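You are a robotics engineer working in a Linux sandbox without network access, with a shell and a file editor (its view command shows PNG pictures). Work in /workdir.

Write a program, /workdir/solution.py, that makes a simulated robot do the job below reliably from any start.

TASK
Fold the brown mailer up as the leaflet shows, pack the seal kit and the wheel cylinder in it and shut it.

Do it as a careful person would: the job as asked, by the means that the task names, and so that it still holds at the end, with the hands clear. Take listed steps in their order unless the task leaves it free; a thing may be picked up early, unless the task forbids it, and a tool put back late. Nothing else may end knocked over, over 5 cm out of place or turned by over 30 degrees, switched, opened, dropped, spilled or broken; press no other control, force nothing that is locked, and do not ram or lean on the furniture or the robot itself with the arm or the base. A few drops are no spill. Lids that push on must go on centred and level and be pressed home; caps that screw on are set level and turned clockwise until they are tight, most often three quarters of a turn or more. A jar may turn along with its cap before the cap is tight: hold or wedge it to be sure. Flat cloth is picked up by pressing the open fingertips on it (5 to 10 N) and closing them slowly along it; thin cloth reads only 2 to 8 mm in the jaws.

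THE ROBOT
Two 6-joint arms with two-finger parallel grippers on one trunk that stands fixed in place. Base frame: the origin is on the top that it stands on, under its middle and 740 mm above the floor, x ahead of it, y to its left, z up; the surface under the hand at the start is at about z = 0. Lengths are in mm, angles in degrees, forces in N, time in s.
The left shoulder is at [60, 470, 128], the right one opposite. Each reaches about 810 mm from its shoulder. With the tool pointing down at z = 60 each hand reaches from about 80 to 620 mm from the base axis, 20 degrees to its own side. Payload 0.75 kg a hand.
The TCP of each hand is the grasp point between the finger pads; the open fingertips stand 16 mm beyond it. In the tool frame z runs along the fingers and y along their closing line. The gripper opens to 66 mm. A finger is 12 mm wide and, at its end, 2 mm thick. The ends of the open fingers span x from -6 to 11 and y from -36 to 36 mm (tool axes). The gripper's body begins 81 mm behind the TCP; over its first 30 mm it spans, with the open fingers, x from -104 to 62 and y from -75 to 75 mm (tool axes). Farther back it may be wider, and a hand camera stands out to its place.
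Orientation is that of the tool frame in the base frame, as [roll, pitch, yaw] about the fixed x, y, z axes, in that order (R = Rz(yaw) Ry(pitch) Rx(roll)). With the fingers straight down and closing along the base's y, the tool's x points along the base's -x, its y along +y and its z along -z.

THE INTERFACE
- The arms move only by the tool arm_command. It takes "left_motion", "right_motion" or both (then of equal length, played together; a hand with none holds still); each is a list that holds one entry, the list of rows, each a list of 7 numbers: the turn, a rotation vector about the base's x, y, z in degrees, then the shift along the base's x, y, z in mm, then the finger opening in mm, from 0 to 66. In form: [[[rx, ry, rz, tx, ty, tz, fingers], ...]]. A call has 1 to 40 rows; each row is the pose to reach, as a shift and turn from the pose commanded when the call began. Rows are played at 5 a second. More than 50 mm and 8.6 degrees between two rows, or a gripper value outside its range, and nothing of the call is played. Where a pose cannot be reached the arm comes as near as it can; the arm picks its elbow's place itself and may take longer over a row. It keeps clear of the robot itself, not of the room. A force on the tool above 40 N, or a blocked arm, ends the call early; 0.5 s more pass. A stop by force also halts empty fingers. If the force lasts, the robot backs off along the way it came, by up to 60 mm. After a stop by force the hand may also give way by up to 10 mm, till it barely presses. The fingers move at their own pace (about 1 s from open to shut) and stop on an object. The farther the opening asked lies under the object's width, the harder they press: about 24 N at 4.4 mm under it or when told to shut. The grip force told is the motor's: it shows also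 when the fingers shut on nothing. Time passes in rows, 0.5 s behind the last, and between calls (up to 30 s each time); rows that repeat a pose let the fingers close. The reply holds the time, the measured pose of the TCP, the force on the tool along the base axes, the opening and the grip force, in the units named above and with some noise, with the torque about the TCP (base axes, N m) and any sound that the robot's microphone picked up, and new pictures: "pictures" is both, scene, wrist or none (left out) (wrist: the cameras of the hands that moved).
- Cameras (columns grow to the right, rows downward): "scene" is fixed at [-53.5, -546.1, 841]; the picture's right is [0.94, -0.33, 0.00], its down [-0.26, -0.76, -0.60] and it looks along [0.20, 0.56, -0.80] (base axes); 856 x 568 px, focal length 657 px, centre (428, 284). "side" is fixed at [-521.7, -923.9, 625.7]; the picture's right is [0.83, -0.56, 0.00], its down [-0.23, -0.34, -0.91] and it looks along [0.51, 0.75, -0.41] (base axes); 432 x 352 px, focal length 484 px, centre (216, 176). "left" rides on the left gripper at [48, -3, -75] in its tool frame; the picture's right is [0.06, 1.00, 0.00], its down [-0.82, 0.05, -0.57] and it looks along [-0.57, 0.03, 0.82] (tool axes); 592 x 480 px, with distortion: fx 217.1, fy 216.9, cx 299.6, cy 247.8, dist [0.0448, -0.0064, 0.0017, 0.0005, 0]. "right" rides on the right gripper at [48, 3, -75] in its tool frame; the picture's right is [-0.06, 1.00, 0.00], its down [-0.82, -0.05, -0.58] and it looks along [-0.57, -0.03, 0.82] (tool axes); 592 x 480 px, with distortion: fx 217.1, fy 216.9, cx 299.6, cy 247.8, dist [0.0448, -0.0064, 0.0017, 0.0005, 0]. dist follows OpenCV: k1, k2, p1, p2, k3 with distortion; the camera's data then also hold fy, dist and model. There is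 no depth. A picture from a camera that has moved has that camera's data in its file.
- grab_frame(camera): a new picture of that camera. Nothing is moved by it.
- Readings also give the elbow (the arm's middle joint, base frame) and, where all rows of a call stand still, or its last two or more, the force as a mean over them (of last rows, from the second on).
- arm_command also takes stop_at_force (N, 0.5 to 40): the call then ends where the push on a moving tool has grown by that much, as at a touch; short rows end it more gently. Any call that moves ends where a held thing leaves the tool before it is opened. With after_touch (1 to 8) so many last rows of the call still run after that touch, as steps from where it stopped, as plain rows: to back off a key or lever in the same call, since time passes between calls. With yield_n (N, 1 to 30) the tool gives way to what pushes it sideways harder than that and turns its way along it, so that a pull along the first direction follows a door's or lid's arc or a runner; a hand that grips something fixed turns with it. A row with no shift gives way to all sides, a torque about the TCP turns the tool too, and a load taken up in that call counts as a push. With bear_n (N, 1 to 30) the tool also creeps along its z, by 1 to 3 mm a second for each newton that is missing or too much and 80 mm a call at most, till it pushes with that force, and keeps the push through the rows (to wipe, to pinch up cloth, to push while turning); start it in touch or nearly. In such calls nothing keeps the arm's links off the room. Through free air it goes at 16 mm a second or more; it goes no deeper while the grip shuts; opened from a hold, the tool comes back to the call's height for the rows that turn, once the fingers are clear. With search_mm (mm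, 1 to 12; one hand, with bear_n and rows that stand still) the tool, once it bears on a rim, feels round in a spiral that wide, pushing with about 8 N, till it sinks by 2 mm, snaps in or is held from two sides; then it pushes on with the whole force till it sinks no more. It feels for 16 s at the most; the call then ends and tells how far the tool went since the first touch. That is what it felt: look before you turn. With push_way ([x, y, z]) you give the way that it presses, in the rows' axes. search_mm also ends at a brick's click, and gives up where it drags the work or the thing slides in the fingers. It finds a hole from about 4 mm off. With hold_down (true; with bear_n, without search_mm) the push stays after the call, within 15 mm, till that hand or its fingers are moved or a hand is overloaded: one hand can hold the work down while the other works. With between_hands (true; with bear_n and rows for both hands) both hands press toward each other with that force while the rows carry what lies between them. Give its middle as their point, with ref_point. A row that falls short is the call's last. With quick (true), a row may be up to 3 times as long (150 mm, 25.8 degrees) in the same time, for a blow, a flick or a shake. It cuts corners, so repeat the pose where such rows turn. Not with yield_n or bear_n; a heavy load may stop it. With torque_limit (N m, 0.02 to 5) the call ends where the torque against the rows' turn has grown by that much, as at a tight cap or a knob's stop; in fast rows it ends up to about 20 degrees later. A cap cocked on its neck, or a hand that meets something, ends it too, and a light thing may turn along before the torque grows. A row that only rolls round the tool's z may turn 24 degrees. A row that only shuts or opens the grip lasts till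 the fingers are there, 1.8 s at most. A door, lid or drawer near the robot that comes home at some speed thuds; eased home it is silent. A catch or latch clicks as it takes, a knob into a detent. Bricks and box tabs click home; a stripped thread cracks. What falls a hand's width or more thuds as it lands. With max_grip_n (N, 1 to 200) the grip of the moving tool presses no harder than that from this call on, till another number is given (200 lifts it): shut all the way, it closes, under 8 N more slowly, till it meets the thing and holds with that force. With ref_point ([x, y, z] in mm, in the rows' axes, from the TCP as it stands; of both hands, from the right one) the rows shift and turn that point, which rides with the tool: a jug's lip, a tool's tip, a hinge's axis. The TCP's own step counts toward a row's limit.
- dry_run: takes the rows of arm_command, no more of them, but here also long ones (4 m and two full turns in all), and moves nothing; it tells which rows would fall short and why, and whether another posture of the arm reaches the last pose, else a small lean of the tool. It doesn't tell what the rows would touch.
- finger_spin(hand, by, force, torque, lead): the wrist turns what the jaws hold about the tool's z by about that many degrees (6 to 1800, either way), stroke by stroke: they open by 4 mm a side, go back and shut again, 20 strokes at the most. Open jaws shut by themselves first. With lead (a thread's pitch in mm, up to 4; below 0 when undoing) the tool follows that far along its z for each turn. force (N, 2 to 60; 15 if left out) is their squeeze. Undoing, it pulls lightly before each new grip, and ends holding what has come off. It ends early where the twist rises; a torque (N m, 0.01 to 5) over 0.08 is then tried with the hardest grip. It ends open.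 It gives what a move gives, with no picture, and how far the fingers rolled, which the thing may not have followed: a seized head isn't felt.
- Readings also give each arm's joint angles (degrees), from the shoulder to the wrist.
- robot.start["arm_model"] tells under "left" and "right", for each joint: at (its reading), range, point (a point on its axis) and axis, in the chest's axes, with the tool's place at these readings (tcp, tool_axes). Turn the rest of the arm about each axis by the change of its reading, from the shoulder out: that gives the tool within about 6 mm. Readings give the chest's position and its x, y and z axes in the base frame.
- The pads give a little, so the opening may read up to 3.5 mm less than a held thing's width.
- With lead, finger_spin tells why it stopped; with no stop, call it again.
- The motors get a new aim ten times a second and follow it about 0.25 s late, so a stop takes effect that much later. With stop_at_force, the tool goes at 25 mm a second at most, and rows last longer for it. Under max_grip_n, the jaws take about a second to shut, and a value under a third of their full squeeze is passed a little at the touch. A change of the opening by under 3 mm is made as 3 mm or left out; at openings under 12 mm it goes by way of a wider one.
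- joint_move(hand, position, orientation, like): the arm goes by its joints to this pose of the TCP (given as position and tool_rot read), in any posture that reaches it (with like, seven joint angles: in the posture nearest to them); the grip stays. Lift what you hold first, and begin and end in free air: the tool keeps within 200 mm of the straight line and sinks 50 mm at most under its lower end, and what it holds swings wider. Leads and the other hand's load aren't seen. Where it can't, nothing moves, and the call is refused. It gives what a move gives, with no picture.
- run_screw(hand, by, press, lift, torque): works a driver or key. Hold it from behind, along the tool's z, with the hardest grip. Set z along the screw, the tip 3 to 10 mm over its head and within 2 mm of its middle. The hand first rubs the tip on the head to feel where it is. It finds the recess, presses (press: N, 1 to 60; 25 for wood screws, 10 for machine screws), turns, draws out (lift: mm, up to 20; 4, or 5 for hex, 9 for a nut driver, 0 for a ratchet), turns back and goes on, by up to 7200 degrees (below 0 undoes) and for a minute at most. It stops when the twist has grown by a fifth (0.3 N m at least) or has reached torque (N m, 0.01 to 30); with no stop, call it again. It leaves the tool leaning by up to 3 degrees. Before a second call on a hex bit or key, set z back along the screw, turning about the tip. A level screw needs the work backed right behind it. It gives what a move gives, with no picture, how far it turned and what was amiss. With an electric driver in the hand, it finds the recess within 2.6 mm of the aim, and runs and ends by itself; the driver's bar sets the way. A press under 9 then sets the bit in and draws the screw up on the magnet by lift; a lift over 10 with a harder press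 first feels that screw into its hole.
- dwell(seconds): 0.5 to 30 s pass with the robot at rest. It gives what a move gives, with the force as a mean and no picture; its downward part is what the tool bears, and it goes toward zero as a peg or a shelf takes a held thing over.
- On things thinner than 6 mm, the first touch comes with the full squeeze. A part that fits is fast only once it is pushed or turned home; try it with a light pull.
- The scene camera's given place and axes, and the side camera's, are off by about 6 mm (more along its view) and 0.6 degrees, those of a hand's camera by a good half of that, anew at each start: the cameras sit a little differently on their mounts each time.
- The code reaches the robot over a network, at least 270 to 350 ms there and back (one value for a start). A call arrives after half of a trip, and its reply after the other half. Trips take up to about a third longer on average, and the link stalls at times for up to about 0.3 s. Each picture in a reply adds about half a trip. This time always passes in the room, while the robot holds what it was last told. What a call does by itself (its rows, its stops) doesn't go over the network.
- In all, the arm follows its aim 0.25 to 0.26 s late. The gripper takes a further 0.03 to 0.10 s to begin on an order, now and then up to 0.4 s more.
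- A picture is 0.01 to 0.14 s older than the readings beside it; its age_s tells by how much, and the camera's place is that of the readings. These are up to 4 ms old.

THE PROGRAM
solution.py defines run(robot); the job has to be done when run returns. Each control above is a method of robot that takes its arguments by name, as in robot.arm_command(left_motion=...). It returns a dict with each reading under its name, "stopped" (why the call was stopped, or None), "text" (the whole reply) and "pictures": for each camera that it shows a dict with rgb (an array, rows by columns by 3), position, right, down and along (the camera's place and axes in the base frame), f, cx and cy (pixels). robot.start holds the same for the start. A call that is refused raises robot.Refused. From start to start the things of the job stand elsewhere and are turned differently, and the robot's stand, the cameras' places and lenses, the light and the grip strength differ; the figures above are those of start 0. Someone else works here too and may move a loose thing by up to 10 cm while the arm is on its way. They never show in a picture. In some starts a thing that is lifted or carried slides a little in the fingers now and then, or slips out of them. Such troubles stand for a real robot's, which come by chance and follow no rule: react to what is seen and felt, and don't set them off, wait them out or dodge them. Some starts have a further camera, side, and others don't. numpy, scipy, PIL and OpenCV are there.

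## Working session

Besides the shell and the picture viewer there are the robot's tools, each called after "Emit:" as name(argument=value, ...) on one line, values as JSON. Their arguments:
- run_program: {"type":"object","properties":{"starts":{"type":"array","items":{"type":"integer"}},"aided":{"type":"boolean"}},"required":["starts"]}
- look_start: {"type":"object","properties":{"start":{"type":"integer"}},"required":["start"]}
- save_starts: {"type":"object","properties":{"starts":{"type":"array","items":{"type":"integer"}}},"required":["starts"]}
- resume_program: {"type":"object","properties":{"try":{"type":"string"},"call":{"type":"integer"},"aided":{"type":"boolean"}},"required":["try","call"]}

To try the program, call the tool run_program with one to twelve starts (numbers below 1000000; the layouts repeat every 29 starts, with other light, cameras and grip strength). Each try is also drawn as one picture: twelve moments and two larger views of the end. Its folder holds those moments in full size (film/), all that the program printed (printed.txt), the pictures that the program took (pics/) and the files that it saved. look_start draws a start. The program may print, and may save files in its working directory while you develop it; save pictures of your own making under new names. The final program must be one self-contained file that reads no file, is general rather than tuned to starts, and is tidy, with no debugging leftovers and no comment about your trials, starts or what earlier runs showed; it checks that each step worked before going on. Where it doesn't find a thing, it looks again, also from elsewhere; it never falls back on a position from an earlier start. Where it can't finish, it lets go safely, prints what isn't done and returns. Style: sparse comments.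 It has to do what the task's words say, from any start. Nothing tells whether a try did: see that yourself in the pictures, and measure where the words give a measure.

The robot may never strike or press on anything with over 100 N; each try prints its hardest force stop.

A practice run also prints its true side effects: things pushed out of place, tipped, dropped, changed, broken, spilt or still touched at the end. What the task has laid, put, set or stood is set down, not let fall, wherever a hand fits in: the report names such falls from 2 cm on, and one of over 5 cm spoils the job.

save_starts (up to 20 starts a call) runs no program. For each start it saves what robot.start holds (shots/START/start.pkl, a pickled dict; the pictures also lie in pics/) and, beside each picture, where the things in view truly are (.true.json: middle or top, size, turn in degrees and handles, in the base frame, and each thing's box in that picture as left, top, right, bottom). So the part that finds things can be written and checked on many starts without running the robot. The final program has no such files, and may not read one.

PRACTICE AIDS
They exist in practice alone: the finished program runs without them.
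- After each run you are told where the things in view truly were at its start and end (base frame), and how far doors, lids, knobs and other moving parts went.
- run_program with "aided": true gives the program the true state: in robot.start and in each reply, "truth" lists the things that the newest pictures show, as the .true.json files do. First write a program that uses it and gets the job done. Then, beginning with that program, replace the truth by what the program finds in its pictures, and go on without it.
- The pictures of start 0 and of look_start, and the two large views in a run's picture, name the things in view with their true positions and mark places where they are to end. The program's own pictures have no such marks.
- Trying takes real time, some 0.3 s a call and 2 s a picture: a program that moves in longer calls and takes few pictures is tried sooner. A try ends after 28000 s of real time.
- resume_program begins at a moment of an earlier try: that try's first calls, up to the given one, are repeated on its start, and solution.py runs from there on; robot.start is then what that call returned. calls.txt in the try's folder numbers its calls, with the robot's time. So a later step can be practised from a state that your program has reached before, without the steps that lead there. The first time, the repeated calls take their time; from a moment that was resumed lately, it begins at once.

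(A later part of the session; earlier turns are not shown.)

```bash
cd /workdir && wc -l dev/*.py && cat dev/x1.py
```

```text
  130 dev/arm.py
   35 dev/box.py
   49 dev/chk.py
   63 dev/dbg.py
   13 dev/e10.py
   72 dev/geo.py
  126 dev/job.py
   11 dev/lay.py
   71 dev/lib0.py
   72 dev/plan.py
   21 dev/util.py
    1 dev/x1.py
  664 total
def run(robot): steps(robot, [(f.__name__, f) for f in (start, turn1, front_in, front_up, unset, front_over)])
```

```bash
cd /workdir && cat dev/job.py
```

```text
class Failed(Exception): pass
UP = A(0, 0, 1)
DOWNWARD = dict(push_way=[0, 0, -1])
def pad(R, width):
    """The tip of the lower finger."""
    a, c = TIP + A(0, width / 2, 0), TIP - A(0, width / 2, 0)
    return a if (R @ a)[2] < (R @ c)[2] else c
def nose(R, way, width=0):
    """How far the fingertips stand out from their middle along a way."""
    C = np.array([(x, y, 16.) for x in (-6, 11) for y in (-width / 2 - 2, width / 2 + 2)])
    return ((C - TIP) @ R.T @ way).max()
def sole(R, width=0):
    """The lowest point of the fingertips, from their middle."""
    C = (np.array([(x, y, 16.) for x in (-6, 11) for y in (-width / 2 - 2, width / 2 + 2)]) - TIP) @ R.T
    w = np.exp(C[:, 2].min() - C[:, 2]); return A(*(w @ C / w.sum())[:2], C[:, 2].min())
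def give(h):
    """How far the arm yields upward, in mm per N."""
    return .1 + .9 * (np.linalg.norm((h.tip() - h.kin.point[0])[:2]) / 600) ** 2
def touch(b, h, p, R, off):
    """Sets a fingertip lightly on the table. Returns the height at which it came to rest."""
    p = p + ((R @ (off - TIP))[2] + nose(R, -UP, h.grip)) * UP
    b.go({h: [(p + 20 * UP, R), (p + 9 * UP,)]}, off=off, speed=8)
    b.settle({h: (p + 6 * UP, R)}, off=off, n=2)
    b.go({h: [(p - max(2, 3 * give(h)) * UP,)]}, off=off, speed=4)
    for _ in range(4):
        z = h.tip(off)[2]; b.go({h: [(h.aimed(off)[0] - 1.5 * UP,)]}, off=off)
        if z - h.tip(off)[2] < .4: break
    log('  touch', h.name[0], 'z %.1f give %.2f pen %.1f' % (h.tip(off)[2] - p[2], give(h), (h.tip(off) - h.aimed(off)[0])[2]), 'F', h.get('force'))
    return h.tip(off)[2]
def hold(b, goals, force=18, **kw):
    """Presses on the card with the fingertips."""
    low = {h: p - sole(R, h.grip) for h, (p, R) in goals.items()}
    b.go({h: [(low[h] + 24 * UP, goals[h][1]), (low[h] + 8 * UP,)] for h in goals}, speed=14)
    b.settle({h: (low[h] + 5 * UP, goals[h][1]) for h in goals}, tol=2, n=1)
    b.go({h: [(low[h],)] for h in goals}, speed=4, hold=0)
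    b.go({h: [(low[h],)] for h in goals}, hold=7, bear_n=force, **DOWNWARD, **kw)
    for h in goals: log('  hold', h.name[0], b.box.local(h.tip() - low[h] + b.box.p), 'F', h.get('force'), h.get('torque').tolist())
def let_go(b, hands, by=60):
    """Lifts hands that pressed. Pressing has shifted their commanded poses, which are set anew."""
    b.go({h: [(h.tip() + 6 * UP,), (h.tip() + 6 * UP - by * h.true()[1][:, 2],)] for h in hands}, speed=20, hold=0)
    for h in hands: b.resync(h)
def butt(b, h, edge, inward, R, over):
    """Slides the lower fingertip along the table at an edge. Returns how far it got past it."""
    off = pad(R, 66); z = touch(b, h, edge - 7 * inward, R, off); deep = h.aimed(off)[0][2] - .5
    b.go({h: [(edge + over * inward + deep * UP,)]}, off=off, speed=3.5); show(b, 'butt', h, off=off)
    return (h.tip(off) - edge) @ inward
def flip(b, h, hinge, out, length, R, to=36, over=13):
    """Raises a flat flap by the friction of a fingertip on its edge, far enough for the crease to keep some of it."""
    off = pad(R, 66); butt(b, h, hinge + out * length, -out, R, over)
    b.go({h: [(hinge + out * (length * np.cos(a) - over) + UP * (1 + length * np.sin(a)),) for a in np.radians(np.linspace(5, to, 5))]}, off=off)
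    show(b, 'flip', h, off=off); peek(b, 'flip', (h.name,), use=False)
    b.go({h: [(hinge + out * (length + 16) + UP * length * np.sin(np.radians(to)) * .7,)]}, off=off, speed=10, hold=0)
def follow(b, h, way, off=TIP, lag=0, most=28, near=2.5, tries=3, loose=None):
    """Goes through poses under load, one at a time, and leads by what the arm has yielded so far."""
    for k, (p, R) in enumerate(way + way[-1:] * tries):
        if b.go({h: [(p + lag, R)]}, speed=9, off=off, hold=0)['stopped']: return None
        lack = p - h.tip(off); log('    lack', lack @ Rz(b.box.yaw), 'lag', (lag + 0 * p) @ Rz(b.box.yaw), 'F', (h.get('force') @ Rz(b.box.yaw)).round(), 'other', (b.L if h is b.R else b.R).get('force').round()) if k >= len(way) - 1 else 0
        if k >= len(way) - 1 and np.linalg.norm(lack) < near: break
        lag = lag + .85 * lack; lag *= min(1, most / np.linalg.norm(lag))
        if loose is not None: lag -= loose * (lag @ loose - np.clip(lag @ loose, -14, 4 + k))
    return lag
def arc(at, a0, a1, step=9): return [at(a) for a in np.linspace(a0, a1, int(abs(a1 - a0) / step) + 2)[1:]]
def start(b):
    b.L.dq, b.R.dq = DQ0; peek(b, 'start')
def shift(b, x, y, yaw, spots):
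    m, L, R = b.box, b.L, b.R
    Rs = {L: aim(-70, 0, 0), R: aim(80, 28, -70)}; spot = dict(zip((L, R), spots))
    b.go({h: h.swing(m.at(*spot[h], 70), Rs[h], 0, TIP) for h in Rs})
    hold(b, {h: (m.at(*spot[h], 3), Rs[h]) for h in Rs}, 6); peek(b, 'pressed')
    for k in range(3):
        spot = {h: m.local(h.tip())[:2] for h in Rs}; lead = {h: h.aimed()[0] - h.tip() for h in Rs}
        turn, step = (yaw - m.yaw) * 1.2, A(x, y, 0) - m.p; n = int(max(abs(turn) / 3, np.linalg.norm(step) / 10)) + 1
        at = lambda h, t: m.p + step * t + Rz(m.yaw + turn * t) @ A(*spot[h], h.tip()[2])
        b.go({h: [(at(h, k / n) + lead[h],) for k in range(1, n + 1)] for h in Rs}, bear_n=6, **DOWNWARD); show(b, 'moved'); peek(b, 'moved', pose=(x, y, yaw))
        if abs(yaw - m.yaw) < 3 and np.linalg.norm(A(x, y, 0) - m.p) < 6: break
    let_go(b, Rs); peek(b, 'shifted', pose=(x, y, yaw))
def turn1(b): shift(b, 140, 138, 40, ((90, 70), (0, -130)))
def under(m, wall, a, v=None, u=None):
    v = v or -76 + 8 * min(a / 90, 1); u = u or 109 - 6 * min(a / 90, 1)
    Q = m.aim(*(A(90, 55, -90) + A(-24, -31, 48) * min(a / 110, 1))); n = m.frames(**{wall: a})[wall][0][:, 2]
    return m.on(wall, u * (1 if wall == 'back' else -1), v, 0, **{wall: a}) - n * 8.5 * abs(n @ Q[:, 0]), Q
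def get_under(b, wall):
    """Gets the lower finger under a wall by way of its right ear."""
    m, R = b.box, b.R; e = 1 if wall == 'back' else -1
    Rr = m.aim(90, 15, -90); off = pad(Rr, 66)
    b.go({R: R.swing(m.at(85 * e, -142, 70), Rr, 66, off)}, off=off); peek(b, 'before', ('right',))
    for _ in range(3):
        flip(b, R, m.at(85 * e, -85, 0), m.way(0, -1, 0), 47.3, Rr); peek(b, 'let', ('right',), **{wall[0] + 'earR': 20})
        if butt(b, R, m.at(85 * e, -132.3, 0), m.way(0, 1, 0), m.aim(90, 40, -90), 16) > 5 or MOCK: break
        b.go({R: [(m.at(85 * e, -142, 12),)]}, off=off)
    else: raise Failed('not under')
    b.go({R: [(m.at(88 * e, -114, 4),), under(m, wall, 3, -100, 108)]}, off=off, speed=6); show(b, 'in', R, off=off); peek(b, 'in', ('right',), use=False, **{wall[0] + 'earR': 30})
def front_in(b):
    m, L, R = b.box, b.L, b.R; Rl = m.aim(-160, 38, -105)
    b.go({L: L.swing(m.at(0, 5, 70), Rl, 0, TIP)}); hold(b, {L: (m.at(0, 5, 3), Rl)}, 16)
    get_under(b, 'front')
FLANKS = np.array([(x, y * (2 + .44 * d), -d) for d in np.arange(0, 60, 1.) for x in (min(-8, -5 - .33 * d), max(9, 5 + .33 * d)) for y in (-1, 1)])
def face(m, name, u, v, R, inner=False):
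    """Where the shut fingertips are when they bear on a panel's outer (or inner) face or on its edge, for each angle of its crease."""
    _, _, out, shape = PANELS[name]; rest = max(np.dot(shape, out)) - np.dot((u, v), out)
    def at(a):
        F = m.frames(**{name: a})[name][0]; n = F[:, 2] * (-1 if inner else 1); Q = R(a) if callable(R) else R; P = FLANKS @ Q.T
        return m.on(name, u, v, 3 * inner, **{name: a}) - n * (P @ n)[P @ F @ A(*out, 0) < rest].max(), Q
    return at
def front_up(b):
    m, L, R = b.box, b.L, b.R; off = pad(R.aimed()[1], 66); at = lambda a: under(m, 'front', a)
    b.go({R: [under(m, 'front', 3, -73), under(m, 'front', 12, -72)]}, off=off, speed=6)
    lag = follow(b, R, arc(at, 12, 48), off, m.way(0, 4, 6), tries=0, loose=m.way(0, 1, 0))
    follow(b, R, arc(at, 48, 96), off, lag, tries=0); peek(b, 'swing', ('scene',), front=95)
    b.go({R: arc(at, 96, 40) + [(m.at(-122, -80, 35),), (m.at(-122, -100, 80),)]}, off=off); peek(b, 'free', ('right', 'scene'), front=48)
def unset(b):
    m, R = b.box, b.R; at = face(m, 'fearR', -88, -122, m.aim(120, 25, -170), True); a = m.angle['fearR']
    b.go({R: R.swing(at(a + 25)[0] + 55 * UP, at(0)[1], 0, TIP)}); b.go({R: [at(a + 25)]}, speed=12)
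    for to in (-14,):
        follow(b, R, arc(at, a + 10, to, 14), tries=1, most=10); peek(b, 'unset%d' % to, ('scene', 'right'), use=False, fearR=to)
        b.go({R: arc(at, to, a + 15, 14)}); peek(b, 'back', ('scene', 'right'), use=False, fearR=0)
    b.go({R: [(R.tip() + 60 * UP,)]}); peek(b, 'free', ('right', 'scene'))
def front_over(b):
    m, L, R = b.box, b.L, b.R; at = face(m, 'front', -100, -52, m.aim(72, 27, -160)); a0 = m.angle['front']
    p, Q = at(a0 - 10); b.go({R: [(p + m.way(-8, -10, 70), Q), (p + m.way(-8, -10, 0),), (p,)]}, speed=18); show(b, 'ready', R); lag = 0
    for a in (100, 135):
        lag = follow(b, R, arc(at, a0 - 10, a), TIP, lag, tries=1); a0 = a + 10; peek(b, 'swing%d' % a, ('scene', 'right'), use=False, front=a)
    let_go(b, [L], 50); b.go({L: [(m.at(100, 70, 90),)]}); peek(b, 'alone', ('scene',), use=False); show(b, 'alone', R); a0 = 135
    for a in (150, 165):
        lag = follow(b, R, arc(at, a0, a), TIP, lag, tries=1); a0 = a; peek(b, 'swing%d' % a, ('scene', 'right'), use=False, front=a)
    b.go({R: arc(at, 165, 65) + [(m.at(-110, -60, 100),)]}); peek(b, 'free', ('right', 'scene'), front=82)
```

```bash
cd /workdir && cat dev/arm.py dev/box.py
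```

```text
def frame(z, x):
    z = unit(z); x = unit(np.asarray(x, float) - z * np.dot(x, z))
    return np.column_stack([x, np.cross(z, x), z])
DOWN = frame([0, 0, -1], [-1, 0, 0])
def aim(heading, tilt, roll=0):
    """Fingers lean by tilt from straight down toward heading; at roll 0 they close across that heading."""
    return Rz(heading) @ rotv([0, -tilt, 0]) @ Rz(roll) @ DOWN
JOINTS = [0, 1, 3, 4, 5, 6]
TIP = A(2., 0, 16)
class Kin:
    def __init__(s, m, chest):
        s.q0 = A(*m['at'])[JOINTS]; s.range = np.array(m['range'], float)[JOINTS]
        s.axis = [unit(m['axis'][j]) for j in JOINTS]; s.point = [A(*m['point'][j]) + chest for j in JOINTS]
        s.tcp = A(*m['tcp']) + chest
        U, _, V = np.linalg.svd(np.array(m['tool_axes'], float).T); s.tool = U @ V
    def fk(s, q, full=False):
        R, t, ax, pt = np.eye(3), np.zeros(3), [], []
        for a0, p0, d in zip(s.axis, s.point, q - s.q0):
            a, p = R @ a0, R @ p0 + t; ax.append(a); pt.append(p)
            Q = rotv(a * d); R = Q @ R; t = Q @ (t - p) + p
        p, R = R @ s.tcp + t, R @ s.tool
        if not full: return p, R
        ax, pt = np.array(ax), np.array(pt)
        return p, R, np.r_[np.radians(np.cross(ax, p - pt)).T, ax.T], pt
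    def ik(s, p, R, q):
        W = A(1, 1, 1, 3, 3, 3)
        for _ in range(60):
            p1, R1, J, _ = s.fk(q, True)
            e = np.r_[p - p1, np.degrees(cv2.Rodrigues(R @ R1.T)[0].ravel())] * W
            if np.abs(e).max() < .02: break
            J = J * W[:, None]; d = np.linalg.solve(J.T @ J + np.eye(6) * .01, J.T @ e)
            q = np.clip(q + d * min(1, 15 / np.abs(d).max()), *s.range.T)
        return q, np.abs(e).max()
    def solve(s, p, R):
        """Joint angles for a pose with the wrist bent downward, or None."""
        w = p - R[:, 2] * 200 - s.point[0]; w0 = s.point[4] - s.point[0]
        q1 = s.q0[0] + s.axis[0][2] * ((np.degrees(np.arctan2(w[1], w[0]) - np.arctan2(w0[1], w0[0])) + 180) % 360 - 180)
        for q6 in (0, 120, -120):
            q, err = s.ik(p, R, A(q1, 10, 100, 0, 60, q6))
            if err < 1 and q[4] > 0 and abs(q[3]) < 150: return q
class Hand:
    def __init__(s, bot, name):
        s.bot, s.name = bot, name
        s.kin = Kin(bot.last['arm_model'][name], A(0, 0, round(bot.last['chest position'][2])))
        s.dq = np.zeros(6); s.way = np.zeros(6); s.bias = np.zeros(6)
        s.drag = A(.22, 1., .45, .12, .18, .05); s.doubt = np.array([np.diag([.1, (.35 * f) ** 2]) for f in s.drag]); s.learnt = s.q()
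        s.aim = s.q(); s.cmd = s.kin.fk(s.aim + s.lead(s.aim))
        s.grip = float(np.clip(round(s.width()), 0, 66))
    def get(s, k): return np.array(s.bot.last[s.name + '_' + k], float)
    def width(s): return float(s.get('gripper_width'))
    def read(s): return s.get('position'), rpy(s.get('tool_rot'))
    def q(s):
        q = s.get('joint angles')[JOINTS]; p, R, J, _ = s.kin.fk(q, True); J = J[:3]
        return q + J.T @ np.linalg.solve(J @ J.T + np.eye(3) * .3, s.get('position') - p)
    def true(s): return s.kin.fk(s.q() + s.dq)
    def tip(s, off=TIP):
        p, R = s.true(); return p + R @ off
    def lead(s, q):
        """How far the command has to run ahead of each joint: sag under the arm's weight and friction."""
        r = s.stretch(q)
        return A(0, -.55 * r, -.45, 0, -.05, 0) + s.drag * s.way * A(1, .35 + .75 * r, 1, 1, 1, 1) + s.bias
    def stretch(s, q):
        pt = s.kin.fk(q, True)[3]; return np.linalg.norm(pt[4, :2] - pt[0, :2]) / 450
    def learn(s):
        """Takes what the joints still lack, at rest in free air, into the estimates of sag and friction."""
        q = s.q(); miss = s.aim - q; moved = np.abs(q - s.learnt).max()
        for j, w in enumerate(s.way * A(1, .35 + .75 * s.stretch(q), 1, 1, 1, 1)):
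            P = s.doubt[j] + np.diag([.02 + min(moved, 40) * .002, .0005]); H = A(1, w); K = P @ H / (H @ P @ H)
            s.bias[j] += K[0] * miss[j]; s.drag[j] = np.clip(s.drag[j] + K[1] * miss[j], 0, 2); s.doubt[j] = P - np.outer(K, H @ P)
        s.aim = s.learnt = q
    def rebase(s):
        s.cmd = s.read(); s.aim = s.q(); s.way = np.zeros(6); s.bias = np.zeros(6)
    def aimed(s, off=TIP):
        p, R = s.kin.fk(s.aim + s.dq); return p + R @ off, R
    def rows(s, way, speed, turn, off):
        p, R = s.aimed(off); q = s.aim + s.dq; g = s.grip; out = []
        for w in way:
            w = (*w, None, None)
            p1 = p if w[0] is None else np.asarray(w[0], float); R1 = R if w[1] is None else w[1]; g1 = g if w[2] is None else w[2]
            d = logr(R1 @ R.T)
            n = max(1, int(np.ceil(max(np.linalg.norm(p1 - p) / speed, np.linalg.norm(d) / turn) - 1e-3)))
            for k in range(1, n + 1):
                Rk = rotv(d * k / n) @ R; pk = p + (p1 - p) * k / n
                q, err = s.kin.ik(pk - Rk @ off, Rk, q)
                if err > 1: raise ValueError('unreachable %s %s %s' % (s.name, pk, q))
                out.append((q - s.dq, g + (g1 - g) * k / n))
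            p, R, g = p1, R1, g1
        return out
    def swing(s, p, R, grip, off, speed=40, turn=7.):
        """Rows to a pose far off: the point goes straight, the wrist turns the way its joints allow."""
        q0, q1 = s.aim + s.dq, s.kin.solve(p - R @ off, R); p0 = s.aimed(off)[0]
        if q1 is None: raise ValueError('unreachable %s %s' % (s.name, p))
        Rs = [s.kin.fk(q0 + (q1 - q0) * t)[1] for t in np.linspace(0, 1, 9)]
        return [(p0 + (p - p0) * k / 8, Rs[k], grip) for k in range(1, 9)] if abs(q1 - q0)[3:].max() > 60 else [(p, R, grip)]
    def play(s, rows):
        p0, R0 = s.cmd; out = []
        for q, s.grip in rows:
            s.way = np.clip(s.way + (q - s.aim) / .08, -1, 1); s.aim = q
            p, R = s.kin.fk(q + s.lead(q)); step, turn = p - s.cmd[0], logr(R @ s.cmd[1].T)
            k = 1 / max(1, np.linalg.norm(step) / 49, np.linalg.norm(turn) / 8.5)
            s.cmd = p, R = s.cmd[0] + k * step, rotv(k * turn) @ s.cmd[1]
            out.append([*map(float, logr(R @ R0.T)), *map(float, p - p0), float(s.grip)])
        return [out]
class Bot:
    def __init__(s, robot):
        s.r = robot; s.last = robot.start; s.box = Mailer()
        s.L, s.R = Hand(s, 'left'), Hand(s, 'right')
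    def call(s, name, **a):
        r = getattr(s.r, name)(**a)
        if 'left_position' in r: s.last = r
        return r
    def go(s, ways, speed=30, turn=6.5, hold=1, off=TIP, **kw):
        rows = {h: h.rows(w, speed, turn, off[h] if isinstance(off, dict) else off) for h, w in ways.items()}
        n = max(len(v) for v in rows.values()) + hold
        for v in rows.values(): v += [v[-1]] * (n - len(v))
        for i in range(0, n, 40):
            r = s.call('arm_command', **{h.name + '_motion': h.play(v[i:i + 40]) for h, v in rows.items()}, **kw)
            if r['stopped']:
                for h in rows: h.rebase()
                break
        return r
    def settle(s, goals, off=TIP, tol=1., n=3):
        for _ in range(n):
            bad = {h: [g] for h, g in goals.items() if np.linalg.norm(h.tip(off) - g[0]) > tol}
            for h in goals: h.learn()
            if not bad: break
            s.go(bad, off=off)
    def resync(s, h):
        h.cmd = p, R = h.kin.fk(h.aim + h.lead(h.aim))
        s.call('joint_move', hand=h.name, position=[*map(float, p)], orientation=[*map(float, Rot.from_matrix(R).as_euler('xyz', degrees=True))])
def mirrored(half): return half + [(u, -v) for u, v in half[::-1] if v]
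def panels():
    """name: (parent, point on the crease, way in which the flat panel points, outline)"""
    P = dict(base=(None, (0, 0), (1, 0), mirrored([(-51.5, 88.2), (51.5, 88.2)])),
             front=('base', (-51.5, 0), (-1, 0), mirrored([(-116.6, 85), (-51.5, 85)])),
             back=('base', (51.5, 0), (1, 0), mirrored([(51.5, 85), (116.5, 85)])),
             lid=('back', (116.5, 0), (1, 0), mirrored([(116.5, 77), (216.1, 77)])),
             tuck=('lid', (216.1, 0), (1, 0), mirrored([(216.1, 72.6), (255, 72.4), (263, 70), (268.5, 65.6), (272.3, 60), (274.2, 52)])))
    ear = [(54.5, 85), (58, 132.3), (98.4, 132.3), (113, 106.3), (114.8, 85)]
    wing = [(120, 77), (124.5, 97.7), (131.8, 108.4), (141, 118), (150.7, 126), (160.3, 132.8), (189.5, 132.9), (209, 77)]
    band = lambda w0, v0, w1, v1: [(-w0, v0), (-w1, v1), (w1, v1), (w0, v0)]
    for s, n in ((1, 'L'), (-1, 'R')):
        for name, parent, v, poly in (('fear', 'front', 85, [(-u, v) for u, v in ear]), ('bear', 'back', 85, ear), ('wing', 'lid', 77, wing),
                                      ('outer', 'base', 88.2, band(52.9, 88.2, 52.9, 153.2)), ('top', 'outer' + n, 153.2, band(48.7, 153.2, 48.7, 160)),
                                      ('inner', 'top' + n, 160, band(48.7, 160, 45.7, 223))):
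            P[name + n] = (parent, (0, s * v), (0, s), [(u, s * v) for u, v in poly])
    return P
PANELS = panels()
class Mailer:
    """Pose and crease angles. Its frame: origin under the middle of the floor, u toward the lid, v to the left."""
    def __init__(s):
        s.p, s.yaw, s.angle = np.zeros(3), 0., dict.fromkeys(PANELS, 0.)
    def at(s, *p): return s.p + Rz(s.yaw) @ A(*p)
    def way(s, *p): return Rz(s.yaw) @ A(*p)
    def local(s, p): return (p - s.p) @ Rz(s.yaw)
    def aim(s, heading, tilt, roll=0): return aim(heading + s.yaw, tilt, roll)
    def frames(s, **angle):
        F = {}
        for name, (parent, at, out, _) in PANELS.items():
            if parent is None: F[name] = Rz(s.yaw), s.p; continue
            R, t = F[parent]; h = A(*at, 1.5); Q = rotv(A(out[1], -out[0], 0) * angle.get(name, s.angle[name]))
            F[name] = R @ Q, t + R @ (h - Q @ h)
        return F
    def on(s, name, u, v, z=1.5, **angle):
        R, t = s.frames(**angle)[name]; return R @ A(u, v, z) + t
```

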